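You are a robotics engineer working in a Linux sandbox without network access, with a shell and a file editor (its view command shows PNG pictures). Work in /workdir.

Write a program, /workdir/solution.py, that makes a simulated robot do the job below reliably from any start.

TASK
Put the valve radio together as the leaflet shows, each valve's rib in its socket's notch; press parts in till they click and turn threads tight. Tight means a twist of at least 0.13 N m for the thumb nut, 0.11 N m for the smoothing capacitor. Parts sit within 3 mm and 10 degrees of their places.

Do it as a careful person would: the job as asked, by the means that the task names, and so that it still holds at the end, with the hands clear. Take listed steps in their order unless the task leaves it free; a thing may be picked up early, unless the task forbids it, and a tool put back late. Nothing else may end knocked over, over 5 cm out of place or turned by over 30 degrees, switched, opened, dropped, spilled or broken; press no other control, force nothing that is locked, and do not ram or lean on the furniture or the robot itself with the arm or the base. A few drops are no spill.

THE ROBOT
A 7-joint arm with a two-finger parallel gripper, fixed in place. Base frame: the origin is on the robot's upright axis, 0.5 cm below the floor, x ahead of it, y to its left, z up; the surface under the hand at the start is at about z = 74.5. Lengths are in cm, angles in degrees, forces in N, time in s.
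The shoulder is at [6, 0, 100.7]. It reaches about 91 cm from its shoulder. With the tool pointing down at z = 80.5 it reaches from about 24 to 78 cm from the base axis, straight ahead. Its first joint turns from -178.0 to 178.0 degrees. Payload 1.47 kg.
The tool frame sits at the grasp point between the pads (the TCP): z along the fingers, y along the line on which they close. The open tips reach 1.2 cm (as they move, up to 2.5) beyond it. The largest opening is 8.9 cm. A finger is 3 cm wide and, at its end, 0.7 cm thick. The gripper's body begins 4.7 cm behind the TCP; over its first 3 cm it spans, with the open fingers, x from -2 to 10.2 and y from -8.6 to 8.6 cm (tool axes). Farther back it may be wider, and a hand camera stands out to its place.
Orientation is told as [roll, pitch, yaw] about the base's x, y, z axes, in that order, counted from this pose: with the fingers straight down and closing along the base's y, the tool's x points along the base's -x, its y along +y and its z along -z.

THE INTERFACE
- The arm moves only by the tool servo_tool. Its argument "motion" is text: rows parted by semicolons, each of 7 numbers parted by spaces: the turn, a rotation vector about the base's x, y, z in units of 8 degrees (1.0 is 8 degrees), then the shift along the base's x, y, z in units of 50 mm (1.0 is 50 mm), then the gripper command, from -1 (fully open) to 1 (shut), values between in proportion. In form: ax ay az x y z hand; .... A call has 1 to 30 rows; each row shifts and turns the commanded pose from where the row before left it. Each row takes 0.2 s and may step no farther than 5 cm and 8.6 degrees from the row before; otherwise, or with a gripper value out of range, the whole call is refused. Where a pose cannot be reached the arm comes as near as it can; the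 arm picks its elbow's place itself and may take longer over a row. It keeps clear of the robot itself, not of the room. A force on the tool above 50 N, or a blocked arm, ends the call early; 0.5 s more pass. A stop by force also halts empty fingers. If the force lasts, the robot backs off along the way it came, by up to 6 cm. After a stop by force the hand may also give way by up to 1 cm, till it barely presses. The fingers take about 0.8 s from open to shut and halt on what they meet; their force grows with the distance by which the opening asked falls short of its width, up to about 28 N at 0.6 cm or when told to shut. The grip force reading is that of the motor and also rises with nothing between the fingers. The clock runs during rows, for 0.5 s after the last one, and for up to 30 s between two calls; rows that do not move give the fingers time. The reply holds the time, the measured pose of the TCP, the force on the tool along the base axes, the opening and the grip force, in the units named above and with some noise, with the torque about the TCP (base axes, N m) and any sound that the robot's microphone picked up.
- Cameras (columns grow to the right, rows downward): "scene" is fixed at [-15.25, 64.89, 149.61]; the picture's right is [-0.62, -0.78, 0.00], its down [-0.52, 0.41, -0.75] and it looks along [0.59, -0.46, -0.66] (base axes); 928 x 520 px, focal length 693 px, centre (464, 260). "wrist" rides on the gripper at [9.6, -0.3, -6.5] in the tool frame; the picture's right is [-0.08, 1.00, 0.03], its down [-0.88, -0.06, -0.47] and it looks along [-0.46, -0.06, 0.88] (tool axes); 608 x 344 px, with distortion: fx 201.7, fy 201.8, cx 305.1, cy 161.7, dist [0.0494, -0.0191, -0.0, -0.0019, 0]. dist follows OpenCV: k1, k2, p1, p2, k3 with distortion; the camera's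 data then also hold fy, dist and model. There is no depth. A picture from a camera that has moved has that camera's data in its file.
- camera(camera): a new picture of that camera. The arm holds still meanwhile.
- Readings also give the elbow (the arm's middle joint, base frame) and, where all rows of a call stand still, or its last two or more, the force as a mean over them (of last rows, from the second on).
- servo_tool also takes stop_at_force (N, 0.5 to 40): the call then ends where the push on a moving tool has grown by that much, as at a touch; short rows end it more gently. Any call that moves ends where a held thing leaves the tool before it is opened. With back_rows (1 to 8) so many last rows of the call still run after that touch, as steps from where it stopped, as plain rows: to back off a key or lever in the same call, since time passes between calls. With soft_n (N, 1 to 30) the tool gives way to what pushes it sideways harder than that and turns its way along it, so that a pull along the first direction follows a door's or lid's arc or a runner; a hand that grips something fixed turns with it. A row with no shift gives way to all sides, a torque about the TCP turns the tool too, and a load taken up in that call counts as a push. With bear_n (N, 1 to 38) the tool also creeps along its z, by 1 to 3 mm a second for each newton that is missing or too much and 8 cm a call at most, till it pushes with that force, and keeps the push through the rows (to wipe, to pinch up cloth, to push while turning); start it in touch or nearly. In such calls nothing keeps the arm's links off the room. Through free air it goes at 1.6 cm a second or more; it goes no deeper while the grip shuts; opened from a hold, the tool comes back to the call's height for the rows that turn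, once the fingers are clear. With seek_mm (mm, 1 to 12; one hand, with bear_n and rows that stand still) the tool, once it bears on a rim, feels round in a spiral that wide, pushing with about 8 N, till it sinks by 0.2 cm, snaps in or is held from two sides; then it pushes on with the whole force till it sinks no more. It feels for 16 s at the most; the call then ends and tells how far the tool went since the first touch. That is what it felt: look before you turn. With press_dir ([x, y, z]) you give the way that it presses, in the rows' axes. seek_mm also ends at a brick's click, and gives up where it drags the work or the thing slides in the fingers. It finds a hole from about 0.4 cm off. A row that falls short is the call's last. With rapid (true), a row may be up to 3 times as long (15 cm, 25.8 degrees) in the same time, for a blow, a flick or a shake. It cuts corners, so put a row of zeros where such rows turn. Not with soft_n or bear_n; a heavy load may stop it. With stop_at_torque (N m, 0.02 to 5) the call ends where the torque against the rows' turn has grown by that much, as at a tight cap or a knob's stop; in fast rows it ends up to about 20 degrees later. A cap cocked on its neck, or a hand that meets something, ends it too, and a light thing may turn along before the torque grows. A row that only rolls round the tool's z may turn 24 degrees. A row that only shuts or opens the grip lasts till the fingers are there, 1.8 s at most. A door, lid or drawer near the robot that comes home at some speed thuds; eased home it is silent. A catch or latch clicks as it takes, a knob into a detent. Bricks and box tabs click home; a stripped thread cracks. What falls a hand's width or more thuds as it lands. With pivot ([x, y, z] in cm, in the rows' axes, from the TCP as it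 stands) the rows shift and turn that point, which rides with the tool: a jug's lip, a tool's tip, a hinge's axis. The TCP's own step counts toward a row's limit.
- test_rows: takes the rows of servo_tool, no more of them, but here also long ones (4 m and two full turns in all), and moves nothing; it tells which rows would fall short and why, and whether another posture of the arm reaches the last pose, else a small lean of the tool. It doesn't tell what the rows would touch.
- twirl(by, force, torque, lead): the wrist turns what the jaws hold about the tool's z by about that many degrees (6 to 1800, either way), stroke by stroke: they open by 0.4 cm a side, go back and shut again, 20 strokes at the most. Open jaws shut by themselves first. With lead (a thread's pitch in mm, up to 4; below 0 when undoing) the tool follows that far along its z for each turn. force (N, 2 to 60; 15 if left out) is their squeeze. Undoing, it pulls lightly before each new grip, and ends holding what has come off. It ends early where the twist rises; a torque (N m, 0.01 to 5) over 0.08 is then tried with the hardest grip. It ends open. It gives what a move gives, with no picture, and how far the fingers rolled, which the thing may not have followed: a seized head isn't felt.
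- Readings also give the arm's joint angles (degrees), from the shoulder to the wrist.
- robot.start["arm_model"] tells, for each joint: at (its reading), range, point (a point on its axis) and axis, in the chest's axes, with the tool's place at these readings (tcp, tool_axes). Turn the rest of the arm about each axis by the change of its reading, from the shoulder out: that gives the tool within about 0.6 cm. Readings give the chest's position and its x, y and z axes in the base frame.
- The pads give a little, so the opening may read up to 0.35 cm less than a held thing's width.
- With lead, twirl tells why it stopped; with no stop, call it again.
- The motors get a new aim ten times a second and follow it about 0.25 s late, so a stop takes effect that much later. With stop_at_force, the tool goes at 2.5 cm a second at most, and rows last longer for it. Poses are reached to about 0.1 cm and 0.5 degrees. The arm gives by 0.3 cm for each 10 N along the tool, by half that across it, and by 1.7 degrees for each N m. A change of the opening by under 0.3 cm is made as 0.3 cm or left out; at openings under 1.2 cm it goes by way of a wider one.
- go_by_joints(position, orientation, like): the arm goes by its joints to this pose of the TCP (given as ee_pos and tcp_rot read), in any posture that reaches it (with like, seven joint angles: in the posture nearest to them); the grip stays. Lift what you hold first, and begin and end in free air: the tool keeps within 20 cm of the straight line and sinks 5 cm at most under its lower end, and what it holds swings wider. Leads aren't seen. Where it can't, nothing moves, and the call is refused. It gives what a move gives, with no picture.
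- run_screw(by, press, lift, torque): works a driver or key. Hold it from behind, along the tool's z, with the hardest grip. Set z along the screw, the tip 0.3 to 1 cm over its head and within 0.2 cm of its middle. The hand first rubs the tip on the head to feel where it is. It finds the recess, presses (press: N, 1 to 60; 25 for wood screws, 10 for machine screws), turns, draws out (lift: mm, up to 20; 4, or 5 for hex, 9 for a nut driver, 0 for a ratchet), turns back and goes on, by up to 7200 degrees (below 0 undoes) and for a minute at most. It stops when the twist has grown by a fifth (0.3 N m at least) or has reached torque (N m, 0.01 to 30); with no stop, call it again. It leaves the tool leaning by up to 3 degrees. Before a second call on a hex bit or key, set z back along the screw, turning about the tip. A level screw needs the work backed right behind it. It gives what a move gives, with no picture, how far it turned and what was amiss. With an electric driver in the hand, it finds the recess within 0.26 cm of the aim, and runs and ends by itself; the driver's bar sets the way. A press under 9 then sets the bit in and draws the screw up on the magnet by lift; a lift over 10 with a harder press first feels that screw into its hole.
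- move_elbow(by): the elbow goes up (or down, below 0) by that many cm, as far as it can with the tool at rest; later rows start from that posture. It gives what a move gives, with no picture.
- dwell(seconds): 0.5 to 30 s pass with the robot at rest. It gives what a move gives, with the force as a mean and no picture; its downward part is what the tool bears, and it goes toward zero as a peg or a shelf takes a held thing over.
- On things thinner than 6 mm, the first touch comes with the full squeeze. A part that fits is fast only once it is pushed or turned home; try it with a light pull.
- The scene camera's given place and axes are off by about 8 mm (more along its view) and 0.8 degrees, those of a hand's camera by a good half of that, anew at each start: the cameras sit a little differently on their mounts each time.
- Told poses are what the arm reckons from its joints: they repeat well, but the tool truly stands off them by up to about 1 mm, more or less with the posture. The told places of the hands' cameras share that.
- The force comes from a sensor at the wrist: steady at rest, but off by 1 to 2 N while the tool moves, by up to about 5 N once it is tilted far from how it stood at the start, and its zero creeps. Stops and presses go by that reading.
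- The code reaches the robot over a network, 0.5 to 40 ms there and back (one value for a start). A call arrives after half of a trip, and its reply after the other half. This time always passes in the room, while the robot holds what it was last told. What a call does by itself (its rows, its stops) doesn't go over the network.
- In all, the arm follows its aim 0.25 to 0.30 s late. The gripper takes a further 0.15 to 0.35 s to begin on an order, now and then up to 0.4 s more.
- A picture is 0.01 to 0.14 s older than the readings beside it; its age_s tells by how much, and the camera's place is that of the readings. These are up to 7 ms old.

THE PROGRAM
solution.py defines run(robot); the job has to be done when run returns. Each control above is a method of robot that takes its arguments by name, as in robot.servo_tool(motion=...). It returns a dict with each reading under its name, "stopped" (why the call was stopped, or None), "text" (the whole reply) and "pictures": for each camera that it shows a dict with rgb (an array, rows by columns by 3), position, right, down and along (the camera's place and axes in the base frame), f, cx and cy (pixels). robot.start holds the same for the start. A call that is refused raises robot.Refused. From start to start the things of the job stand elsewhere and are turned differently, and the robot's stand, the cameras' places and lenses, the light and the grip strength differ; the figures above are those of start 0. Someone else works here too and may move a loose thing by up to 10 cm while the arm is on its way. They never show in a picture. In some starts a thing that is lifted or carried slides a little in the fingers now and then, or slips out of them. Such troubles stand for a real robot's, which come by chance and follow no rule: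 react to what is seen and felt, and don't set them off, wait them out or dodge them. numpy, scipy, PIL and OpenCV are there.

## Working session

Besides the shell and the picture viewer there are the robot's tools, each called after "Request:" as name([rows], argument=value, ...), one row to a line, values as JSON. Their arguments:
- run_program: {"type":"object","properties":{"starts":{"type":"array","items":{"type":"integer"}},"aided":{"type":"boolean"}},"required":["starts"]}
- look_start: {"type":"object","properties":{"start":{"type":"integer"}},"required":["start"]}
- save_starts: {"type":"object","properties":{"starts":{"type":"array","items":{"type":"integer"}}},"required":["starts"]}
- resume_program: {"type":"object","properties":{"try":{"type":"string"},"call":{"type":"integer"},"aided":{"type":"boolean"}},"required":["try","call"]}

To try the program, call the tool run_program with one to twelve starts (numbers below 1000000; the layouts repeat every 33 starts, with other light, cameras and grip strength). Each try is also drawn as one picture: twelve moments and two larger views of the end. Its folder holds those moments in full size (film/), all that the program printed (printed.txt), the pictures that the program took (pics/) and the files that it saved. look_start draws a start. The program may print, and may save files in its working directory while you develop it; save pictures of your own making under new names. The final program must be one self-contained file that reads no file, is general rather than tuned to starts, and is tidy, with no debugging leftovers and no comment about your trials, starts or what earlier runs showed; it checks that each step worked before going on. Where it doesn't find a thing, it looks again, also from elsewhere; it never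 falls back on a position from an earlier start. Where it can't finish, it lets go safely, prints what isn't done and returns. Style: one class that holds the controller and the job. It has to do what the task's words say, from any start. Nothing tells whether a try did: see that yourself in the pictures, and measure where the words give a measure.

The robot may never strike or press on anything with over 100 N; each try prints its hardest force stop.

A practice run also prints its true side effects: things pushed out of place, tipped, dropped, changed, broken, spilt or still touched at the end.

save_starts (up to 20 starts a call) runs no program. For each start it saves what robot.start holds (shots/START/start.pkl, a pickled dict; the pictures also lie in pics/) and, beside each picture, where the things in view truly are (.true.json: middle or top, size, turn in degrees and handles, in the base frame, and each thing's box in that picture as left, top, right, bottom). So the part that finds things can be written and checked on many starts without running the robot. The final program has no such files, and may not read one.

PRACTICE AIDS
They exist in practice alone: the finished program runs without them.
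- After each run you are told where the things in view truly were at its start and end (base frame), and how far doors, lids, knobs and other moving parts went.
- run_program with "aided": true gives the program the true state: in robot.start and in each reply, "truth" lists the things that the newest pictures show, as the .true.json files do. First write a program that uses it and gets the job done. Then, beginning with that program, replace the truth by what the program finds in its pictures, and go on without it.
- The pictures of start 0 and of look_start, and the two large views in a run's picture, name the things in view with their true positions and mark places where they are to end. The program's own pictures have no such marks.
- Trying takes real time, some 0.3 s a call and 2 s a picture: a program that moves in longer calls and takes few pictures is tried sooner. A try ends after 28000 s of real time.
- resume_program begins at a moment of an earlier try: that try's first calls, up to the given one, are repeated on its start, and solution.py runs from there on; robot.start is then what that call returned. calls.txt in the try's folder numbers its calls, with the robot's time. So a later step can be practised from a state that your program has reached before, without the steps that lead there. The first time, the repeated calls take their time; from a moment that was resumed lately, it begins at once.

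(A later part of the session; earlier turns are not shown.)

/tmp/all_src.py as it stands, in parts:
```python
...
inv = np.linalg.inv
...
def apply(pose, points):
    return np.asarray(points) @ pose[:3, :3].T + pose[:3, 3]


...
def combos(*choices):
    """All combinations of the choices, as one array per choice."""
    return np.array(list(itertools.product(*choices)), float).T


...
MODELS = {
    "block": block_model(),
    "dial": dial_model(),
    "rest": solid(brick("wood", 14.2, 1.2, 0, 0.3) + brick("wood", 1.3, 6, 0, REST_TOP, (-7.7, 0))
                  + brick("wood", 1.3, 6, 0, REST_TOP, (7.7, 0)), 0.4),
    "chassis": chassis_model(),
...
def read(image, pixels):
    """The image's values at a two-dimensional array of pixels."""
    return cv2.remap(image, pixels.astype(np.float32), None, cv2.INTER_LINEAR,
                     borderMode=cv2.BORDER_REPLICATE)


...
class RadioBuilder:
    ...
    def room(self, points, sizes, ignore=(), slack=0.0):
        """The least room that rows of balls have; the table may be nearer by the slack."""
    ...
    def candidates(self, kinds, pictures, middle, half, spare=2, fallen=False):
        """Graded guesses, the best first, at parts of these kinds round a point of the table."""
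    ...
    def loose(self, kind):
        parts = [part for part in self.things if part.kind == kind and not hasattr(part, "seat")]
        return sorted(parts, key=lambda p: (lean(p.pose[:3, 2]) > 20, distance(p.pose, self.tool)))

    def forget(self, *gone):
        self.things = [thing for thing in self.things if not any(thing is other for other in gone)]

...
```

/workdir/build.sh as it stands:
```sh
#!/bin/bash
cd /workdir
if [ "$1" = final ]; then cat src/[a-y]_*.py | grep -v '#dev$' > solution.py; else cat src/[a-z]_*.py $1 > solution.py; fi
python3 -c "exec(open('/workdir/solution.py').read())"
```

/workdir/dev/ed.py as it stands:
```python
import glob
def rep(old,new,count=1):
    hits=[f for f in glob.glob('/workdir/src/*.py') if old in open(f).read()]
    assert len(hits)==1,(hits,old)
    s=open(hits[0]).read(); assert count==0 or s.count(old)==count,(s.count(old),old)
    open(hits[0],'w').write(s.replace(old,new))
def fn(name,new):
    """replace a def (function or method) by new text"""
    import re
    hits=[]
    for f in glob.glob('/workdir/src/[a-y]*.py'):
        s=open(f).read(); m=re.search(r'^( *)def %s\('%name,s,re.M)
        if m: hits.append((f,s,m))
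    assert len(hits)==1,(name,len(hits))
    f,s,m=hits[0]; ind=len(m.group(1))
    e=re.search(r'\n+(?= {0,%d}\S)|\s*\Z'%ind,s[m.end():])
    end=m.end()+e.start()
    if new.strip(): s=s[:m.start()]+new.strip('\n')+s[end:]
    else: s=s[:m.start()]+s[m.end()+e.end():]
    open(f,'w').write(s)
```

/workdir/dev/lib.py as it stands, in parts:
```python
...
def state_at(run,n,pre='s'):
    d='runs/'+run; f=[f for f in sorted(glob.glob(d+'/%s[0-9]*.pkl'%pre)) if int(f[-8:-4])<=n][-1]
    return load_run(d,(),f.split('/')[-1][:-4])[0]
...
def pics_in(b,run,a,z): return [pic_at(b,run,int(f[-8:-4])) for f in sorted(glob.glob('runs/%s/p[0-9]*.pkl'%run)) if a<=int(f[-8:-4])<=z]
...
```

```bash
cd /workdir && cat src/h_parts.py
```

```text
    def middle(self, thing):
        return apply(thing.pose, MODELS[thing.kind].middle * self.scale)

    def refine(self, thing, pictures, reaches=(9, 5, 3, 2), spread=None, frame=None):
        """A thing's pose as the pictures show it, with a grade from 0 to 1 for how well it fits."""
        model, size, middle = MODELS[thing.kind], grow(self.scale), self.middle(thing)
        if len(pictures) > 1:
            pictures = [p for p in pictures if sample(p, p.cover, middle[None, None])[1].all()]
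        pictures = sorted(pictures, key=lambda p: norm(p.pose[:3, 3] - middle))[:4]
        if not pictures:
            return Record(kind=thing.kind, pose=thing.pose, grade=0.0, support=0.0, views=0)
        others = [self.around(picture, thing) for picture in pictures]
        if spread is None:
            tilt = 0.01 if lean(thing.pose[:3, 2]) < 1 else 6
            askew = self.on_deck(middle) or (thing.kind == "dial" and self.setbacks)
            spread = ASKEW if askew else (1, 1, 0.2, tilt, tilt, 12)
        frame = shift(middle) if frame is None else frame

        def moved(x):
            return frame @ shift(x[:3]) @ turn(x[3:]) @ inv(frame) @ thing.pose

        paints, colours = colours_seen(pictures, model, thing.pose @ size, others)
        local = self.palette.colours.copy()
        for paint in np.unique(paints):
            local[paint] = 0.3 * local[paint] + 0.7 * np.median(colours[paints == paint], 0)
        fit = fit_edges(pictures, model, lambda x, picture: inv(picture.pose) @ moved(x) @ size,
                        others, spread, palette_of(local), reaches)
        paints, colours = colours_seen(pictures, model, moved(fit.x) @ size, others)
        grade = fit.support * agreement(paints, colours, self.chart)
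        if thing.kind == "fuse":
            grade *= np.mean([ridge(picture, moved(fit.x)) for picture in pictures])
        elif thing.kind == "nut":
            grade *= brassiness(colours[paints == PAINT["gilt"]])
        elif thing.kind == "shield" and abs(thing.pose[2, 2]) < 0.7:  # its holes need not be dark
            grade = max(grade, 0.5 * fit.support)
        elif thing.kind == "dial" and self.cuts_work(moved(fit.x)):  # a shaded wall looks like it
            grade = 0.0
        return Record(kind=thing.kind, pose=moved(fit.x), grade=grade, support=fit.support, views=len(pictures), fit=fit)  #dev
        return Record(kind=thing.kind, pose=moved(fit.x), grade=grade, support=fit.support,
                      views=len(pictures))

    def cuts_work(self, pose):
        """Whether the dial, at a pose, would pass through the chassis or what is mounted on it."""
        spine = apply(pose, combos(range(-11, 12), (-2, 0, 2), (0.5, 1.5)).T)
        others = [part for kind in set(MODELS) - {"chassis"} for part in self.loose(kind)]
        return self.room(spine[None], 0.0, others, 99)[0] < -0.6

    def map_table(self, pictures):
        """Notes where the table is bare, and how far each point lies inside its edge."""
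        self.plan = level_grid(self.chassis.pose[:2, 3], 75, 0.5, self.table)
        image = plan_view(pictures, [picture.image for picture in pictures], self.plan, 16)[0]
        miss = (tones(cv2.blur(image, (3, 3))) - tones(self.palette.colours[0])) / (0.6, 0.09, 0.12)
        labels = ndimage.label(ndimage.binary_opening(norm(miss) < 1, iterations=3))[0]
        bare = np.uint8(labels == np.bincount(labels[labels > 0]).argmax())
        top = cv2.fillConvexPoly(0 * bare, cv2.convexHull(cv2.findNonZero(bare)), 1)
        inside, outside = map(ndimage.distance_transform_edt, (top, 1 - top))
        self.inland = 0.5 * (inside - outside)

    def from_edge(self, points):
        column, row, _ = np.moveaxis(points - self.plan[0, 0], -1, 0) / 0.5
        return ndimage.map_coordinates(self.inland, [row, column], order=1, mode="nearest")

    def over(self, thing, points):
        """Which of the points lie within a thing's outline, as seen from above."""
        local = apply(inv(thing.pose), points)[..., :2] / self.scale
        return np.all(np.abs(local) < MODELS[thing.kind].high[:2], -1)

    def on_deck(self, points):
        return self.over(self.chassis, points)

    def grounds(self, grid, fallen=False):
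        """What a part may rest on: paint, height, and the points of the grid that are open."""
        behind = np.array([apply(inv(board.pose), grid) for board in self.loose("leaflet")])
        hidden = np.any((behind[..., 2] < 1) & (np.abs(behind[..., 0]) < 16), 0)
        grounds = [("table", 0.0, (self.from_edge(grid) > 0.4) & ~hidden)]
        for thing in self.things:
            if thing.kind == "block":
                grounds.append(("wood", BLOCK_TOP, self.over(thing, grid)))
            elif fallen and thing.kind == "chassis":
                grounds.append(("deck", DECK + 0.3, self.over(thing, grid)))
            elif fallen and thing.kind == "dial":
                height = 7.9 if hasattr(thing, "seat") else REST_TOP + 0.5
                grounds.append(("brown", height, self.over(thing, grid)))
        for _, height, inside in grounds:
            points = grid.reshape(-1, 1, 3) + (height * self.scale + 1.6) * Z
            inside &= self.room(points, 0.0, slack=99).reshape(inside.shape) > 0.4
        return [ground for ground in grounds if ground[2].any()]

    def foreseen(self, picture):
        """The paints that each pixel may show, by what is known to be about there."""
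        scene = [self.shown(picture, thing) for thing in self.things
                 if thing.kind not in ("leaflet", "wall")]
        paints = cast(scene, self.lens.rays.reshape(-1, 3))[1].reshape(self.lens.rays.shape[:2])
        paints = cv2.resize(np.uint8(paints), self.lens.size, interpolation=cv2.INTER_NEAREST)
        return np.array([np.roll(paints, (u, v), (0, 1)) for u in (-2, 2) for v in (-2, 2)])

    def candidates(self, kinds, pictures, middle, half, spare=2, fallen=False):
        """Graded guesses, the best first, at parts of these kinds round a point of the table."""
        step = 0.3 if half > 9 else 0.2
        grid = level_grid(middle, half, step, self.table)
        codes = [colour_codes(picture.image) for picture in pictures]
        known = [self.foreseen(picture) for picture in pictures]
        novel = [1 - 0.85 * self.chart[pair].max(0) for pair in zip(known, codes)]

        @functools.cache
        def layer(faint, paint, height):
            def plan(maps):
                return plan_view(pictures, maps, grid + height * Z, 2 if "dial" in kinds else 6)[0]

            if faint and list(PAINTS)[paint] in PALE:
                bare = plan(np.float32(~paints.any(0)) for paints in known)
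                return bare * relief(plan(picture.image for picture in pictures), step)
            return plan(self.chart[paint, code] * weight for code, weight in zip(codes, novel))

        found = []
        grounds = self.grounds(grid, fallen) if pictures else []
        for kind, (ground, floor, allowed) in itertools.product(set(kinds), grounds):
            faint = fallen and ground == "table" and kind in ("knob", "fuse")
            count = kinds.count(kind) + spare * (ground in ("table", "deck")) + faint * half // 3
            layers = functools.partial(layer, faint)
            for rest, odds in stances(kind, ground, fallen):
                rest = grow(self.scale) @ shift(floor * Z) @ rest
                for score, pose in propose(kind, rest, layers, grid, allowed,
                                           self.palette.contrast[PAINT[ground]], count):
                    guess = Record(kind=kind, pose=pose @ grow(1 / self.scale))
                    guess = self.refine(guess, pictures)
                    guess.rank = guess.grade * score * odds
                    guess.score = score  #dev
                    found.append(guess)
        return sorted(found, key=lambda guess: -guess.rank)

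    def missing(self):
        kinds = list(KIT)
        for thing in self.things:
            if thing.kind in kinds:
                kinds.remove(thing.kind)
        return kinds

    def is_new(self, guess):
        """Whether a guess is of a missing kind, and clear of the things that are known and of
        what only looks like a part: the table's bright edge, or where the fingers found nothing."""
        model, middle = MODELS[guess.kind], self.middle(guess)
        if guess.kind == "fuse" and self.from_edge(middle[None])[0] < 1.8:
            return False
        if sum(norm(middle - place) < 1 for place in self.blanks) > 1:
            return False
        spine = np.linspace(0.2, 0.8, 3)[:, None] * (model.high - model.low) * Z + model.low * Z
        spine = apply(guess.pose, spine * self.scale)[None]
        below = [thing for thing in self.things if thing.kind in ("block", "chassis")]
        return guess.kind in self.missing() and self.room(spine, 0.0, below, 99)[0] > 0

    def take_stock(self, pictures, middle, half):
        """Adds the missing things that the pictures show; a doubtful one gets a close look."""
        for least, kinds, spare in ((0.5, LARGE, 2), (0.1, LARGE, 2), (0.52, KIT, 2), (0.2, KIT, 3),
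                                    (0.1, KIT, 5)):
            kinds, misses = [kind for kind in self.missing() if kind in kinds], []
            for guess in kinds and self.candidates(kinds, pictures, middle, half, spare,
                                                   self.setbacks > 0):
                at = self.middle(guess)
                tried = [norm(at - place) < 3 for kind, place in misses if kind == guess.kind]
                if guess.grade > least and self.is_new(guess) and not any(tried) and len(tried) < 3:
                    if guess.grade < 0.5 or guess.views < 2 or guess.kind == "clear":
                        misses.append((guess.kind, at))
                        guess = self.close_look(guess)
                    if guess and self.is_new(guess):
                        self.things.append(guess)
                        log("stock", guess.kind, guess.grade, self.middle(guess), lean(guess.pose[:3, 2]))  #dev

    def close_views(self, thing):
        """Pictures from near by, towards a lying part's two ends or from both sides."""
        middle, axis = self.middle(thing), thing.pose[:3, 2]
        bearing = heading(axis) if lean(axis) > 45 else heading(middle - self.shoulder) + 90
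        away = 13 + 0.6 * norm(MODELS[thing.kind].high - MODELS[thing.kind].middle)
        return self.looks((middle, away, bearing, slant) for slant in (32, -32))

    def second_thoughts(self, part, pictures):
        """The best fit to a fallen part: it may lie farther along, the other way round, or lean."""
        axis, points = part.pose[:3, 2], MODELS[part.kind].points * self.scale

        def refit(angle, way, *freedom):
            pose = turned(part.pose, unit(np.cross(axis, Z)), angle, self.middle(part))
            rise = apply(part.pose, points)[:, 2].min() - apply(pose, points)[:, 2].min()
            guess = Record(kind=part.kind, pose=shift(way * axis + rise * Z) @ pose)
            return self.refine(guess, pictures, *freedom)

        flat = best_graded([part, *map(refit, *combos((0, 180), (-0.8, 0, 0.8)))])
        leaning = [refit(angle, 0, (12, 8, 5, 3, 2), ASKEW) for angle in
                   (-30, -15, 15, 30, 150, 165, 195, 210) if part.kind != "clear"]
        return best_graded([flat] + [seen for seen in leaning if seen.support > flat.support + 0.2])

    def close_look(self, guess, again=True):
        """The thing that is near a guess, if close pictures show one of its kind."""
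        known = any(guess is thing for thing in self.things)
        self.things.append(guess)
        pictures = self.close_views(guess)
        self.forget(guess)
        large = guess.kind in LARGE
        best = self.refine(guess, pictures)
        fallen = self.setbacks > 0 or bool(hasattr(guess, "grip") and best.grade < 0.45)
        for found in self.candidates([guess.kind], pictures, self.middle(guess), 16 if large else 7,
                                     0 if large else 1, fallen)[:1]:
            best = found if found.grade > best.grade - 0.1 else best
        if self.setbacks and best.grade < 0.45 and 45 < lean(best.pose[:3, 2]) < 135:
            best = self.second_thoughts(best, pictures)
        keep_look(self, guess, pictures, best)  #dev
        aslant = abs(best.pose[:3, 2] @ guess.pose[:3, 2]) < 0.8
        moved = aslant or norm(self.middle(best) - self.middle(guess)) > 2
        if best.grade < LEAST_GRADE.get(guess.kind, 0.33) * (0.7 if known and not moved else 1):
            return None
        best.pictures = pictures
        return self.close_look(best, False) if again and moved else best

    def survey(self, offset=0.0):
        """Looks over the table round the chassis, row by row, for whatever is missing."""
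        spots = [(x * way + offset, y + offset / 2, 0) for y, way in ((-10, 1), (7, -1), (24, 1))
                 for x in (-46, -24, -2, 20, 42)]
        pictures = self.looks((spot, 26) for spot in apply(self.chassis.pose, spots))
        self.map_table(pictures + self.overview)
        if not offset: keep("low", pictures); keep_state(self)  #dev
        self.take_stock(pictures, self.chassis.pose[:3, 3], 64)
```

```bash
cd /workdir && cat > /tmp/t2.py <<'E'
exec(open('/workdir/dev/lib.py').read())
r='041_start1016'
b=state_at(r,967); b.forget(*b.loose('dial'))
P=pics_in(b,r,952,959); c=b.candidates(['dial'],P,np.array([48,24,74.6]),16,2,True)
g=c[0]; print(g.pose.round(2), (inv(b.chassis.pose)@g.pose).round(2), MODELS['chassis'].low, MODELS['chassis'].high, MODELS['dial'].low, MODELS['dial'].high, b.table)
spine = apply(g.pose, combos(range(-11, 12), (-2,0,2), (0.5, 1.5)).T)
print(b.room(spine[:,None],0.0,[],99).round(1))
E
python3 /tmp/t2.py; grep -n "def room" -A28 src/*.py | cut -d- -f3- | head -60; cat dev/lib.py | head -80
```

```text
[[-0.56 -0.26  0.79 52.29]
 [ 0.83 -0.13  0.54 24.3 ]
 [-0.04  0.96  0.29 74.47]
 [ 0.    0.    0.    1.  ]] [[-1.   -0.04 -0.01  4.66]
 [ 0.   -0.29  0.96  9.45]
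 [-0.04  0.96  0.29 -0.14]
 [ 0.    0.    0.    1.  ]] [-18. -10.   0.] [18.   10.    9.37] [-13.   -2.4   0. ] [13.    2.4   0.52] 74.60323706890273
[ 1.8  2.4  0.5  1.5 -0.1  0.9  1.9  2.4  0.5  1.5 -0.1  0.9  1.9  2.4  0.5  1.5 -0.1  0.9  1.9  2.4  0.5  1.5 -0.1  0.9  2.   2.5  0.5  1.5 -0.1  0.9  2.   2.5  0.5
  1.5 -0.1  0.9  2.   2.5  0.5  1.5 -0.1  0.9  2.1  2.5  0.5  1.5 -0.1  0.9  2.1  2.5  0.5  1.5 -0.1  0.9  2.1  2.6  0.5  1.5 -0.1  0.9  2.2  2.6  0.5  1.5 -0.1  0.9
  2.2  2.6  0.5  1.5 -0.1  0.9  2.2  2.6  0.5  1.5 -0.1  0.9  2.3  2.7  0.5  1.5 -0.1  0.9  2.3  2.7  0.5  1.5 -0.1  0.9  2.3  2.7  0.5  1.5 -0.1  0.9  2.4  2.7  0.6
  1.5 -0.   0.9  2.4  2.8  0.6  1.5 -0.   0.9  2.4  2.8  0.6  1.5 -0.   0.9  2.5  2.8  0.6  1.5 -0.   0.9  2.5  2.9  0.6  1.5 -0.   0.9  2.5  2.9  0.7  1.5 -0.   0.9
  2.6  2.9  0.7  1.5 -0.   0.9]
src/f_motion.py:47:    def room(self, points, sizes, ignore=(), slack=0.0):
        """The least room that rows of balls have; the table may be nearer by the slack."""
        gaps = points[..., 2] - sizes - self.table - self.unknown_height + slack
        low, high = points.min((0, 1)) - 10, points.max((0, 1)) + 10
        for thing in self.things:
            model = MODELS[thing.kind]
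            middle = apply(thing.pose, model.middle * self.scale)
            far = norm(middle - np.clip(middle, low, high)) > norm(model.high - model.middle)
            if not (far or thing is self.held or any(thing is other for other in ignore)):
                local = apply(inv(thing.pose @ grow(self.scale)), points)
                gaps = np.minimum(gaps, gap_to(model, local, sizes / self.scale) * self.scale)
        return gaps.min(1)

    def hand_room(self, poses, width=None, ignore=(), slack=0.0):
        """The room round the hand at poses; all but the fingers' ends are given some to spare."""
        balls = hand_balls(self.width if width is None else width, self.eye[:3, 3])
        points = balls[:, :3] @ poses[:, :3, :3].swapaxes(1, 2) + poses[:, None, :3, 3]
        sizes = balls[:, 3] + 0.3 * (balls[:, 3] > 1.2)
        column = norm(points[..., :2] - self.shoulder[:2]) - sizes - 9.5
        return np.minimum(self.room(points, sizes, ignore, slack), column.min(1))

    def load_room(self, poses, slack):
        if self.held is None:
            return np.full(len(poses), np.inf)
        points = MODELS[self.held.kind].points
        points = apply(self.held.grip, points[::len(points) // 70 + 1] * self.scale)
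        points = points @ poses[:, :3, :3].swapaxes(1, 2) + poses[:, None, :3, 3]
        return self.room(points, 0.0, slack=slack)

import glob, pickle, json, os, sys, time
sys.path.insert(0,'/workdir/dev'); os.chdir('/workdir')
from mont import mont
_src=''.join(open(f).read() for f in sorted(glob.glob('/workdir/src/[a-z]_*.py')))
open('/tmp/all_src.py','w').write(_src)
exec(compile(_src,'/tmp/all_src.py','exec'))
np.set_printoptions(precision=2,suppress=True,linewidth=170)
def gam(im,g=0.7): return (255*(np.clip(im,0,255)/255.)**g).astype(np.uint8)
def draw_fit(p,e,sc=3,box=None,pose=None):
    px=e.pixels if pose is None else project(p.lens,apply(pose,e.points))
    if box is None:
        c=(px.min(0)+px.max(0))/2; h=max((px.max(0)-px.min(0)).max()/2+8,15); box=(c[0]-h,c[1]-h,2*h,2*h); sc=sc*100/(2*h)
    M=np.array([[sc,0,-box[0]*sc],[0,sc,-box[1]*sc]],float)
    im=cv2.warpAffine(gam(p.image),M,(int(round(box[2]*sc)),int(round(box[3]*sc))),flags=cv2.INTER_CUBIC)
    for a,b,w,n in zip(px,e.found,e.weight,e.across):
        good=w>0.3 and abs((a-b)@n)<1
        cv2.circle(im,tuple(np.round((M@[*a,1])*4).astype(int)),4,(0,255,0) if good else (255,0,255),-1,cv2.LINE_AA,2)
    return im
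def load_run(d, names=("high","fronts","close","low"), state="state"):
    b=RadioBuilder.__new__(RadioBuilder); b.__dict__.update(pickle.load(open(d+'/%s.pkl'%state,'rb')))
    b.palette=palette_of(np.vstack([b.palette.colours[0],COLOURS[1:]]))
    if not any(t.kind=='wall' for t in b.things): b.things[1:1]=[Record(kind='wall',pose=b.things[0].pose@turn(Z,a)) for a in (-15,15)]
    if not hasattr(b,'sheet'):
        b.things=[t for t in b.things if t.kind!='leaflet']; F=pickle.load(open(d+'/fronts.pkl','rb')); rest=b.things[3:]; b.things=b.things[:3]
        for p in F: p.lens=b.lens; b.develop(p)
        b.place_leaflet(F,1.0); b.things+=rest
    b.fixed=b.things[1:5]; b.blanks=[]; b.__dict__.setdefault("setbacks",0)
    P={}; b.chart=likeness_chart(b.palette.colours[0])
    for n in names:
        P[n]=pickle.load(open(d+'/'+n+'.pkl','rb'))
        for p in P[n]: p.lens=b.lens; b.develop(p)
    b.chart=likeness_chart(b.palette.colours[0]); return b,P
def survey_dirs():
    out={}
    for d in sorted(glob.glob('runs/*_start*')):
        if os.path.exists(d+'/low.pkl') and os.path.exists(d+'/state.pkl'): out[int(d.split('start')[1])]=d
    return dict(sorted(out.items()))

NAMES={'round shield':'shield','dial plate':'dial','grey radio valve':'grey','red radio valve':'red','gold radio valve':'gold','clear radio valve':'clear','square coil can':'can','cream knob':'knob','thumb nut':'nut','smoothing capacitor':'capacitor','voltage link':'plug','cartridge fuse':'fuse','parts block':'block','radio chassis':'chassis'}
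def truth_of(s):
    out=[]
    for f in glob.glob('shots/%d/pics/*.true.json'%(s%33)):
        for t in json.load(open(f))['things']:
            t['kind']=NAMES.get(t['name'],t['name'])
            if not any(t['centre']==o['centre'] for o in out): out.append(t)
    return out

def load23():
    d='runs/007_start23'; C=pickle.load(open(d+'/calib.pkl','rb')); P={}
    class Rb: start=pickle.load(open('shots/23/start.pkl','rb'))
    b=RadioBuilder(Rb); b.gain=np.float32([1,1.03,1.12])*0.85; b.scale=.94; b.table=73.6; b.unknown_height=0
    b.palette=palette_of(np.vstack([(165,160,160),COLOURS[1:]]))
    b.chassis=Record(kind='chassis',pose=shift([41,30.6,73.6])@turn(Z,-59.4)); b.things=[b.chassis]
    for k in C:
        w=pickle.load(open(f'{d}/{k}.pkl','rb'))['pictures']['wrist']
        P[k]=b.develop(Record(lens=b.lens,rgb=w['rgb'],told=b.camera_pose(w),hand=hand_model(8.9)))
    ch=[p for k,p in P.items() if k[:2]=='ch']; b.calibrate(ch,(8,5,3,2))
    for p in P.values(): b.develop(p)
    b.leaflet=Record(kind='leaflet',pose=b.chassis.pose@shift(60*Y)@turn(X,60)); b.plan=level_grid((41,30),75,.5,b.table); b.inland=b.plan[...,0]*0+9
    b.chart=likeness_chart(b.palette.colours[0]); return b,P

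def state_at(run,n,pre='s'):
    d='runs/'+run; f=[f for f in sorted(glob.glob(d+'/%s[0-9]*.pkl'%pre)) if int(f[-8:-4])<=n][-1]
    return load_run(d,(),f.split('/')[-1][:-4])[0]
def pic_at(b,run,n):
    w=pickle.load(open('runs/%s/p%04d.pkl'%(run,n),'rb'))
    p=b.develop(Record(lens=b.lens,rgb=w['rgb'],told=w['told'],hand=hand_model(w['opening']))); p.n=n; p.info=w; return p
def pics_in(b,run,a,z): return [pic_at(b,run,int(f[-8:-4])) for f in sorted(glob.glob('runs/%s/p[0-9]*.pkl'%run)) if a<=int(f[-8:-4])<=z]
def crop(p,pt,half,size=240,g=0.7):
    pt=np.asarray(pt,float); q=apply(inv(p.pose),pt); c=project(p.lens,q); h=half*200/q[2]; sc=size/2/h
    M=np.array([[-sc,0,size/2+c[0]*sc],[0,-sc,size/2+c[1]*sc]]); return cv2.warpAffine(gam(p.image,g),M,(size,size),flags=cv2.INTER_CUBIC)
def reply(run,n):
    import re
    s='\n'+open('runs/%s/replies.txt'%run).read(); blk=s[s.index('\n%d '%n):][:6000]
    return {k:eval(re.search(r'\n ?%s: (\[.*?\]|[-\d.]+)'%k,blk).group(1)) for k in('ee_pos','tcp_rot','force','torque','opening','grasp_force','joint angles')}
def events(run,word):
    import re
    return [(int(m.group(1)),m.group(2)) for m in re.finditer(r'\[(\d+) [\d/]+\] (%s.*)'%word,open('runs/%s/log.txt'%run).read())]
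_TR={}
def truth_at(run,n):
```

```bash
cd /workdir && python3 - <<'E'
exec(open('dev/ed.py').read())
rep('''"""Whether the dial, at a pose, would pass through the chassis or what is mounted on it."""''','''"""Whether the dial, at a pose, would pass through the table or the radio."""''')
rep("return self.room(spine[None], 0.0, others, 99)[0] < -0.6","return self.room(spine[None], 0.0, others, 0.7)[0] < -0.6")
E
sed -i '/^for r in runs/,$d' /tmp/t.py; ./build.sh && timeout 550 python3 /tmp/t.py 2>&1 | cut -c1-220 | tail -12
```

```text
967 True 979 True 1001 True 1013 True 1035 True 
 878 3 [(0.16, [71.0, 27.0, 79.0]), (0.15, [71.0, 27.0, 78.0]), (0.02, [71.0, 26.0, 76.0])]
 899 15 [(0.05, [55.0, 2.0, 80.0]), (0.05, [55.0, 2.0, 79.0]), (0.02, [53.0, 26.0, 75.0])]
 946 2 [(0.15, [33.0, 34.0, 79.0]), (0.09, [34.0, 34.0, 83.0]), (0.09, [34.0, 34.0, 83.0])]
 952 2 [(0.05, [51.0, 27.0, 78.0]), (0.06, [40.0, 14.0, 82.0]), (0.04, [32.0, 40.0, 78.0])]
 960 2 [(0.05, [46.0, 33.0, 82.0]), (0.04, [51.0, 26.0, 78.0]), (0.02, [46.0, 33.0, 82.0])]
 1023 2 [(0.32, [51.0, 26.0, 77.0]), (0.26, [51.0, 26.0, 78.0]), (0.13, [53.0, 23.0, 82.0])]
False False False False False
```

```bash
cd /workdir && cat src/i_handle.py | grep -v '#dev$'
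```

```text
    def rib_scores(self, valve, picture):
        """For each turn of a valve by 3 degrees: how clearly a picture shows a white rib between
        dark flanks there. It is -1 for the sides that the picture doesn't show."""
        marks = [turn(Z, angle)[:3, 1] * -radius + z * Z for z in (1.3, 1.55, 1.8)
                 for angle, radius in ((0, 1.5), (-30, 1.2), (30, 1.2))]
        points = np.array([apply(valve.pose @ spin @ grow(self.scale), marks)
                           for spin in turn(Z, np.arange(0, 360, 3))])
        colours, shown = sample(picture, picture.image, points)
        white, left, right = colours.min(2).reshape(-1, 3, 3).mean(1).T
        seen = apply(inv(picture.pose), points[:, 0])
        outward = unit((points[:, 0] - valve.pose[:3, 3]) * (1, 1, 0))
        sight = unit(picture.pose[:3, 3] - points[:, 0])
        shown = shown.all(1) & (cast(self.around(picture, valve), seen)[0] > 1) & (lean(sight) > 17)
        shown &= np.sum(outward * unit(sight * (1, 1, 0)), 1) > 0.72
        scores = ndimage.gaussian_filter1d(white, 1, mode="wrap") / (np.maximum(left, right) + 15)
        return np.where(shown, scores, -1)

    def find_rib(self, valve):
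        """Turns a standing valve's pose to match its rib; tells whether any side showed the rib."""
        scores = np.max([self.rib_scores(valve, picture) for picture in valve.pictures], 0)
        bearings = heading(-valve.pose[:3, 1]) + np.arange(0, 360, 3)
        while scores.max() < 1.8 and scores.min() < 0:
            unseen = ndimage.gaussian_filter1d(1.0 * (scores < 0), 7, mode="wrap")
            bearing = bearings[unseen.argmax()]
            picture = self.look_at(valve.pose[:3, 3] + 2 * Z, 16, bearing, 38)
            tried = np.where(np.abs(wrap(bearings - bearing)) < 25, 0, -1)
            scores = np.max([scores, tried, self.rib_scores(valve, picture)], 0)
        valve.pose = valve.pose @ turn(Z, 3 * scores.argmax())
        return scores.max() > 1.45

    def read_dial(self, dial):
        """Turns the dial's pose to match its print, whose red pointer is left of the middle;
        tells whether the print faces up."""
        tries = [self.refine(Record(kind="dial", pose=dial.pose @ shift(x * X)), dial.pictures)
                 for x in (-1, 0, 1)]
        dial.pose = best_graded(tries).pose
        if dial.pose[2, 3] < self.table + 0.35 and abs(dial.pose[2, 0]) < 0.04:
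            dial.pose = shift([*dial.pose[:2, 3], self.table]) @ turn(Z, heading(dial.pose[:3, 0]))
        grid = level_grid((0, 0), 1.8, 0.05, 0.5)
        face = plan_view(dial.pictures, [picture.image for picture in dial.pictures],
                         apply(dial.pose, grid * self.scale))[0].mean(0)
        red = -ndimage.gaussian_filter1d(face[:, 0] - face[:, 1], 3, order=2)
        pointer = grid[0, red.argmax(), 0]
        if red.max() < 0.08:
            return False
        if not 0.45 < abs(pointer) < 1.15:
            raise RuntimeError("the dial's pointer was not seen")
        dial.pose = dial.pose @ turn(Z, 180 * (pointer > 0))
        if abs(dial.pose[2, 3] - self.table - REST_TOP) < 0.5:
            self.forget(*self.loose("rest"))
            self.things.append(Record(kind="rest", pose=shift(-REST_TOP * Z) @ dial.pose))
        return True

    def loose(self, kind):
        parts = [part for part in self.things if part.kind == kind and not hasattr(part, "seat")]
        return sorted(parts, key=lambda p: (lean(p.pose[:3, 2]) > 20, distance(p.pose, self.tool)))

    def forget(self, *gone):
        self.things = [thing for thing in self.things if not any(thing is other for other in gone)]

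    def look_round(self, middle):
        """Takes stock anew near a point, where something is not as it was."""
        middle = np.r_[middle[:2], self.table]
        along = heading(self.chassis.pose[:3, 0])
        pictures = self.looks((middle + 7 * turn(Z, bearing)[:3, 0], 26, bearing, 8)
                              for bearing in along + np.array([30, 150, 270]))
        for thing in [thing for kind in set(KIT) for thing in self.loose(kind)]:
            if norm(self.middle(thing) - middle) < 18:
                seen = self.refine(thing, pictures, (4, 3, 2))
                if seen.views > 1 and seen.grade < 0.15:
                    self.forget(thing)
        self.take_stock(pictures, middle, 24)

    def locate(self, kind):
        """A loose part of a kind, freshly seen from near by; it is searched for if it has gone."""
        for offset in (-11, 11, -5):
            if not self.loose(kind):
                self.survey(offset)
            for part in self.loose(kind)[:1]:
                found = self.close_look(part)
                if found:
                    self.things.append(found)
                    return found
                self.look_round(self.middle(part))
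        raise LookupError(f"the {kind} was not found")

    def move_chassis(self, pose):
        self.chassis.pose = pose
        for thing in self.things:
            if hasattr(thing, "seat"):
                thing.pose = pose @ thing.seat

    def fix_chassis(self, pictures, reaches=(6, 3, 2)):
        """Corrects the chassis's pose by pictures; tells whether they show it about there."""
        seen = self.refine(self.chassis, pictures, reaches, (1, 1, 0.01, 0.01, 0.01, 2))
        if seen.support > 0.45:
            self.move_chassis(seen.pose)
        return seen.support > 0.45

    def check_chassis(self):
        """Looks whether the chassis is where it was, and finds it anew if it isn't."""
        middle = self.middle(self.chassis)
        if not self.fix_chassis([self.look_at(middle, 30)]):
            pictures = [self.look_at(middle, 40, bearing, 15) for bearing in (0, 120, 240)]
            score, pose = spot_chassis(pictures, self.shoulder, self.table, self.palette)
            if score > 0.35:
                self.move_chassis(pose)
                self.fix_chassis([self.develop(picture) for picture in pictures], (6, 4, 3, 2))

    # ---- choosing grips

    def grips(self, width, height, spin, slant=0.0, bite=0.0, aside=0.0, costs=0.0):
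        """Poses of the tool in a part's frame. The pads pinch it at a height on its axis, with a
        bite beyond that point; the tool is spun round the axis and slants away from it."""
        back = np.multiply.outer(tip(width * self.scale) - bite, Z)
        poses = (turn(Z, spin) @ shift(np.multiply.outer(height, self.scale * Z)) @ turn(Y, slant)
                 @ DOWN @ shift(np.multiply.outer(aside, X) - back))
        return Record(width=width * self.scale, poses=poses, costs=costs + np.zeros(len(poses)))

    def top_grips(self, part):
        """The grips that suit mounting a part. A valve's rib is to face the camera."""
        form = HANDLING[part.kind]
        if part.kind == "fuse":
            return self.end_grips(part, (0,), (0.1, -0.1), (0,))
        if part.kind == "dial":
            spin, bite, aside = combos((0, 180), (0, -0.45), range(-9, 10, 3))
            return self.grips(form.width, form.tips, spin, 0, bite, aside, abs(aside) - 14 * bite)
        if part.kind in VALVES:
            spin = np.arange(40.0, 141, 10)
            return self.grips(form.width, form.tips, spin, costs=((spin - 90) / 60) ** 2)
        width = 1.12 if part.kind == "plug" else form.width
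        return self.grips(width, form.tips, np.arange(0.0, 360, form.repeat))

    def end_grips(self, part, slants, bites, asides):
        """The grips that take a lying part by its two ends."""
        spin, slant, bite, aside = combos((0, 180), slants, bites, asides)
        costs = 4 * (bite.max() - bite) + 2 * aside ** 2
        grips = self.grips(MODELS[part.kind].length, 0, spin, slant, bite, aside, costs)
        level = shift(self.middle(part)) @ turn(Z, heading(part.pose[:3, 2]) + 90)
        grips.poses = inv(part.pose) @ level @ grips.poses
        return grips

    def side_grips(self, part, slants, shares=(0,)):
        """The grips that take a part as it rests, at these slants to its axis, and by these
        shares of its length off the usual place."""
        form, lying = HANDLING[part.kind], 20 < lean(part.pose[:3, 2]) < 160
        rolls = (0, -8, 8, -16, 16, -22, 22) if lying else range(0, 360, 15)
        if part.kind == "can":
            rolls = (0,) if lying else range(0, 360, 90)
        roll, slant, flip, share, bite, aside = combos(
            rolls, slants, (-1, 1), shares, (0.3, 0.5, 0.75, 1.0, 1.3), np.arange(-3, 4) * 0.4)
        spin = lying * heading(part.pose[2, :2]) + roll + 90 * (1 - flip)
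        height = form.side + share * MODELS[part.kind].length
        costs = 1.5 / np.minimum(bite, 1.5 - abs(aside)) + aside ** 4
        costs += lying * (roll / 12) ** 2 + 5 * abs(share)
        return self.grips(form.width, height, spin, slant * flip, bite, aside, costs)

    def handle_grips(self, width, spins):
        """The grips on the plug's handle that just keep clear of its disc."""
        spin, slant, aside = combos(spins, range(-56, 57, 8), np.arange(-0.6, 0.65, 0.05))
        sine, cosine = np.sin(np.radians(slant)), np.cos(np.radians(slant))
        bite = (0.9 * self.scale - 1.5 * np.abs(sine) + aside * sine) / cosine
        costs = np.where(bite > -0.55, np.exp(-2 * bite) + np.abs(aside), np.inf)
        return self.grips(width, 2.8, spin, slant, bite, aside, costs)

    def seats(self, kind, place):
        """The poses that a part may have in its place on the chassis."""
        poses = (self.chassis.pose @ shift(np.multiply(place, self.scale))
                 @ turn(Z, np.arange(0, 360, HANDLING[kind].repeat)))
        costs = np.zeros(len(poses))
        if kind == "fuse":
            way, roll = combos((0, 1), range(-32, 33, 4))
            poses = poses[way.astype(int)] @ turn(Z, 90) @ turn(X, 90) @ turn(Z, roll)
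            costs = np.abs(roll) / 10
        return Record(poses=poses, costs=costs, floor=0.0, room=-0.1)

    def free_spots(self, part, stance):
        """Poses in which a part rests, tilted as in a stance, on open table within easy reach."""
        spots = self.plan[::5, ::5].reshape(-1, 3)
        reach = norm((spots - self.shoulder)[:, :2])
        keep = (self.from_edge(spots) > 6) & (reach > 32) & (reach < 66)
        keep &= self.grounds(spots[None])[0][2][0]
        spots, reach = spots[keep], reach[keep]
        room = self.room(spots[:, None] + 1.5 * Z, 0.0, [part], 99)
        sheet = box_gap(apply(inv(self.sheet), spots + 10 * Z), (23, 33, 0))
        faults = [(8 - room) / 2, (np.abs(reach - 48) - 8) / 6, (12 - self.from_edge(spots)) / 5,
                  (18 - sheet) / 5]
        costs = norm(spots - self.middle(part)) / 30 + np.maximum(faults, 0).sum(0)
        costs[room < 3.5] = np.inf
        at, angle = combos(np.argsort(costs)[:80], range(0, 360, 20)).astype(int)
        stance = shift(-stance[:3, 3]) @ stance
        points = apply(stance, MODELS[part.kind].points * self.scale)
        rest = shift([*-points.mean(0)[:2], -points[:, 2].min()]) @ stance
        poses, costs = shift(spots[at]) @ turn(Z, angle) @ rest, costs[at]
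        if part.kind == "dial":
            strip = (poses[:, None] @ shift(np.outer(range(-16, 17, 4), X)))[..., :3, 3]
            room = np.minimum(self.room(strip, 0.0, [part], 99), self.from_edge(strip).min(1))
            costs = np.where(room > 4, costs + 8 / np.maximum(room, 4), np.inf)
        return Record(poses=poses, costs=costs, floor=0.0, room=0.35)

    def rightings(self, part):
        """Grips and goals, the best first, that stand a part up where it is easily taken."""
        tilt = lean(part.pose[:3, 2])
        if part.kind == "plug":
            block = self.loose("block")[0]
            place = np.multiply((*BLOCK_HOLES["plug"], BLOCK_TOP - 0.85), self.scale)
            hole = Record(poses=block.pose @ shift(place) @ turn(Z, np.arange(0, 360, 10)),
                          costs=np.zeros(36), floor=BLOCK_TOP * self.scale, room=0.0)
            yield self.handle_grips(1.12, (0, 180)), hole
            if tilt < 60:
                yield self.handle_grips(2.15, (90, 270)), hole
            for way in (-34, 34):
                yield self.side_grips(part, range(55, 100, 7)), self.free_spots(part, turn(X, way))
        elif tilt > 150:
            yield self.side_grips(part, range(115, 151, 7)), self.free_spots(part, turn(X, 90))
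            yield self.side_grips(part, range(135, 171, 7)), self.free_spots(part, turn(X, 110))
        elif part.kind == "dial":
            yield self.top_grips(part), self.free_spots(part, np.eye(4))
        elif part.kind != "fuse":
            ways = [(0, 7, 15, 30, 45), (0, 0.2)] if tilt < 20 else [range(30, 66, 7)]
            yield self.side_grips(part, *ways), self.free_spots(part, np.eye(4))
            if part.kind in ("nut", "knob"):
                tipped = turned(part.pose, unit(np.cross(part.pose[:3, 2], Z)), tilt - 34)
                yield self.side_grips(part, range(50, 86, 7)), self.free_spots(part, tipped)

    def plan_detour(self, part, margins):
        """A plan for standing a part up, or else for laying it where that can be done."""
        spots, open_ = self.free_spots(part, part.pose), part.kind == "fuse"
        for grips, goals in self.rightings(part):
            plan = self.plan_transfer(part, grips, goals, margins)
            if plan:
                return plan
            costs = self.grip_costs(part, grips, goals)
            if costs.min() < np.inf and not np.any(open_):
                poses = spots.poses @ grips.poses[costs.argmin()]
                joints, reached = inverse(self.arm, poses @ shift(-4 * Z))
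                open_ = reached & (strain(joints) < 0.5) & (self.arm_room(joints) > 3)
                open_ &= self.hand_room(poses, grips.width + 2, [part], 9) > 1.5
        spots.costs += np.where(open_, 0, 20)
        choices = [self.side_grips(part, range(50, 141, 10))]
        if abs(part.pose[2, 2]) < 0.3:
            farthest = {"nut": 1.8, "knob": 1.8, "fuse": 1.4}.get(part.kind, 1)
            asides = np.linspace(-farthest, farthest, 9)
            choices.append(self.end_grips(part, range(-60, 61, 10), (0, 0.3, 0.7, 1), asides))
        if self.setbacks or margins != MARGINS[0]:
            choices.append(self.side_grips(part, range(0, 181, 15), (0, -0.3, -0.15, 0.15)))
        plans = (self.plan_transfer(part, grips, spots, margins) for grips in choices)
        return next(filter(None, plans), None)

    def grip_costs(self, part, grips, goals):
        """The grips' costs, by how the tool leans and clears the ground at both ends of its way."""
        open_, shut = (hand_balls(grips.width + margin, self.eye[:3, 3]) for margin in (1.4, 0))
        balls, costs = np.concatenate([open_, shut - (0, 0, 0, 0.1)]), grips.costs
        balls[balls[:, 3] > 1.2, 3] += 0.3
        for pose, floor in ((part.pose, 0.12), (goals.poses[0], goals.floor + 0.05)):
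            tools = pose @ grips.poses
            lowest = (tools[:, 2, :3] @ balls[:, :3].T + tools[:, 2, 3:] - balls[:, 3]).min(1)
            tilt = lean(-tools[:, :3, 2])
            clear = (lowest > self.table + floor) & (tilt < 72)
            costs = np.where(clear, costs + (tilt / 55) ** 2, np.inf)
        return costs

    def grip_room(self, part, width, poses):
        """The room for the open hand at poses round a part, and on its way there."""
        return np.min([self.hand_room(way, width, [part], 9)
                       for way in (poses, poses @ shift(-3 * Z))], 0)

    def plan_transfer(self, part, grips, goals, margins, most_roll=180.0):
        """A grip with which the part can be taken from where it is and left at one of the goals."""
        best, costs = None, self.grip_costs(part, grips, goals)
        cradled = part.kind == "fuse" and part.pose[2, 3] > self.table + BLOCK_TOP
        spare, least = margins[0], min(margins[1], -0.1 if cradled else 1)
        taking, leaving = (functools.partial(self.grip_room, part, grips.width + margin)
                           for margin in (spare, 0.9))
        for _ in range(10):
            take = self.choose(part.pose @ grips.poses, costs, taking, least, least + 1, 4)
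            if take is None or (best and take.cost > best.cost - 0.5):
                break
            grip = grips.poses[take.index]
            leave = self.choose(goals.poses @ grip, goals.costs, leaving, goals.room, 1.5, 4,
                                most_roll)
            if leave and (best is None or take.cost + leave.cost < best.cost):
                best = Record(take=take, leave=leave, cost=take.cost + leave.cost, grip=grip,
                              width=grips.width, spare=spare, floor=goals.floor,
                              goal=goals.poses[leave.index])
            costs[norm(turn_between(grip, grips.poses)) < 7] = np.inf
        return best

    # ---- taking and putting down

    def open_to(self, width):
        self.held, self.width = None, min(width, WIDEST)
        self.stay()

    def rise(self, height):
        self.glide(shift(height * Z) @ self.aim, step=1.5)

    def feel_to(self, goal, force, step=0.12):
        """Moves slowly towards a pose till something is touched; gives the way that is left."""
        self.run_rows(self.rows_through([goal], step), stop_at_force=force)
        return distance(goal, self.tool)

    def lower_to(self, goal, force, beyond=0.4):
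        """Lowers the tool till it touches; gives how far above a pose that is."""
        self.feel_to(shift((self.felt_offset - beyond) * Z) @ goal, force)
        return (self.tool - goal)[2, 3] - self.felt_offset

    def take(self, part, plan):
        """Grips a part and lifts it, after a last look to see that it is still there."""
        self.open_to(plan.width + plan.spare)
        points = apply(inv(plan.grip), MODELS[part.kind].points * self.scale)
        depth = tip(self.width) - points[np.abs(points[:, 0]) < 2, 2].min(initial=0.4)
        back = shift(-np.clip(depth + 1.0, 3, 5) * Z)
        self.travel(plan.take.pose @ back, plan.take.joints)
        self.stay()
        picture = self.snap()
        seen = self.refine(part, [picture], (5, 3, 2), (0.3, 0.3, 0.01, 0.01, 0.01, 2))
        sight = unit(self.middle(part) - picture.pose[:3, 3])
        aside = norm(np.cross(self.middle(seen) - self.middle(part), sight))
        ray = apply(inv(picture.pose), [self.middle(part)])
        hidden = cast(self.around(picture, part)[:-1], ray)[0][0] < 1
        seen_through = part.kind in ("clear", "shield") and abs(sight[:2] @ part.pose[:2, 2]) > 0.7
        amiss = seen.grade < 0.15 / (1 + self.setbacks) or aside > 0.5
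        if amiss and not hidden and not seen_through:
            raise RuntimeError(f"the {part.kind} has been moved")
        if self.feel_to(plan.take.pose, 6.0, 0.4) > 0.35:
            raise RuntimeError(f"the fingers met something beside the {part.kind}")
        self.stay(jaw=1.0)
        if self.state["opening"] < 0.6:
            self.blanks.append(self.middle(part))
        self.held, part.grip, part.width = part, inv(self.tool) @ part.pose, plan.width
        part.grip[1, 3] = inv(plan.grip)[1, 3]
        part.way_back = Record(goal=part.pose, leave=plan.take, floor=0.0)
        self.lift_off()
        self.check_grip()

    def lift_off(self):
        """Lifts the load. From near the table's edge it is brought inwards as it rises."""
        start = shift(1.2 * Z) @ self.aim
        out, bearing, up = combos((0, 3, 6, 9), range(0, 360, 20), (1.8, 4, 6))
        goals = shift(out[:, None] * turn(Z, bearing)[:, :3, 0] + up[:, None] * Z) @ start
        risk = np.maximum(10 - self.from_edge((goals @ self.held.grip)[:, :3, 3]), 0)
        for at in np.argsort(risk + out / 3 + up / 2):
            way = np.linspace(start, goals[at], 9)
            joints, reached = inverse(self.arm, way, self.joints)
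            room = self.body_room(way, joints, 9)
            need = np.minimum(room[0] - 0.05 + distance(way, start) / 5, 1.0)
            if not out[at] or np.all(reached & (room > need)):
                return self.glide(start, goals[at], step=1.5)

    def line_up(self, joints):
        """Turns a long load as it will lie in a posture, so that it needn't swing over the work."""
        roll = np.clip(joints[6] + self.joints[0] - joints[0], -160, 160)
        way = np.linspace(self.joints, np.r_[self.joints[:6], roll], 60)
        if self.body_room(forward(self.arm, way)[0], way).min() > 1:
            self.swing(way[0], way[-1])

    def check_grip(self):
        if abs(self.state["opening"] + 0.1 - self.held.width) > max(0.4, self.held.width / 8):
            raise RuntimeError(f"the {self.held.kind} is not in the fingers as it should be")

    def see_grip(self, picture):
        """Corrects by a picture how the held part sits in the fingers, as it may have slid."""
        part, pads = self.held, self.tool @ shift(1.5 * Z)
        part.pose = self.tool @ part.grip
        freedom = np.array([1, 0.02, 1, 0.2, 12, 0.2])
        firm, slid = (self.refine(part, [picture], reaches, play * freedom, pads)
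                      for reaches, play in (((3, 2), 0.03), ((16, 10, 5, 3, 2), 0.4)))
        clear = slid.support > max(1.5 * firm.support, 0.45) and part.kind != "fuse"
        if clear and distance(slid.pose, part.pose) > 0.3:
            part.pose = slid.pose
        if part.kind in VALVES:
            kind, part.kind = part.kind, "rib"
            seen = self.refine(part, [picture], (7, 5, 3, 2), (0.01,) * 5 + (12,), part.pose)
            part.kind, part.pose = kind, seen.pose
        part.grip = inv(self.tool) @ part.pose

    def let_go(self, part, margin):
        self.open_to(part.width + margin)
        self.glide(self.aim @ shift(-4.5 * Z), step=1.5)

    def put_down(self, part, plan, height=7.0):
        """Leaves the held part at the plan's goal, on the table or in the block's hole."""
        goal = plan.goal @ inv(part.grip)
        self.travel(shift(height * Z) @ goal, plan.leave.joints)
        self.check_grip()
        if self.feel_to(shift(1.4 * Z) @ goal, 5, 0.45) > 1.2:
            self.lost = plan.goal[:3, 3]
            raise RuntimeError(f"something is in the way of the {part.kind}")
        left = self.lower_to(goal, 2.5, 0.7)
        for offset in (0.12, -0.12, 0.24, -0.24, 0.36, -0.36) * bool(plan.floor):
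            if left < 0.45:
                break
            aim = shift(offset * plan.goal[:3, 0]) @ goal
            self.glide(shift(0.4 * Z) @ self.aim, shift((left + 0.4) * Z) @ aim, step=0.3)
            left = self.lower_to(aim, 2.5)
        part.pose = self.tool @ part.grip
        self.let_go(part, 1.4)

    def turn_over(self, dial):
        """Takes the dial by one end, stands it on the other and lets it down on its other face,
        while it swivels between the pads. Tells whether an end was free for that."""
        pinch, shares = shift(np.multiply((9.5, 0, 0.25), self.scale)), np.linspace(0, 1, 12)
        slant, bite = combos((40, 45, 50), (0.16, 0.3, 0.6, 1.0))
        grips = self.grips(HANDLING["dial"].width, 0, 0, slant, bite, 1.5 - bite, 0.3 / bite)
        grips.poses = pinch @ grips.poses
        arc = (shift(np.outer(3 * shares - 16, X)) @ turn(Y, 69 * shares - 72)
               @ shift((13 * self.scale, 0, 0.5)) @ turn(X, 180))
        way = arc @ pinch @ turn(Y, 69 * shares + 63 * shares ** 2) @ inv(pinch)
        goals = self.free_spots(dial, np.eye(4))
        for pose in way[5::6]:
            joints, reached = inverse(self.arm, goals.poses @ pose @ grips.poses[0])
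            goals.costs += np.where(reached, strain(joints), np.inf)
        goals.poses = goals.poses @ way[0]
        for dial.pose in dial.pose @ turn(Z, (180, 0)):
            plan = self.plan_transfer(dial, grips, goals, MARGINS[0])
            if plan:
                self.take(dial, plan)
                flat = plan.goal @ inv(way[0])
                self.travel(shift(2 * Z) @ plan.leave.pose, plan.leave.joints)
                self.check_grip()
                self.glide(*(flat @ way @ plan.grip), step=1.0)
                self.feel_to(shift(-1.5 * Z) @ self.aim, 4)
                dial.pose = flat
                self.let_go(dial, 1.4)
                return True
        return False
```

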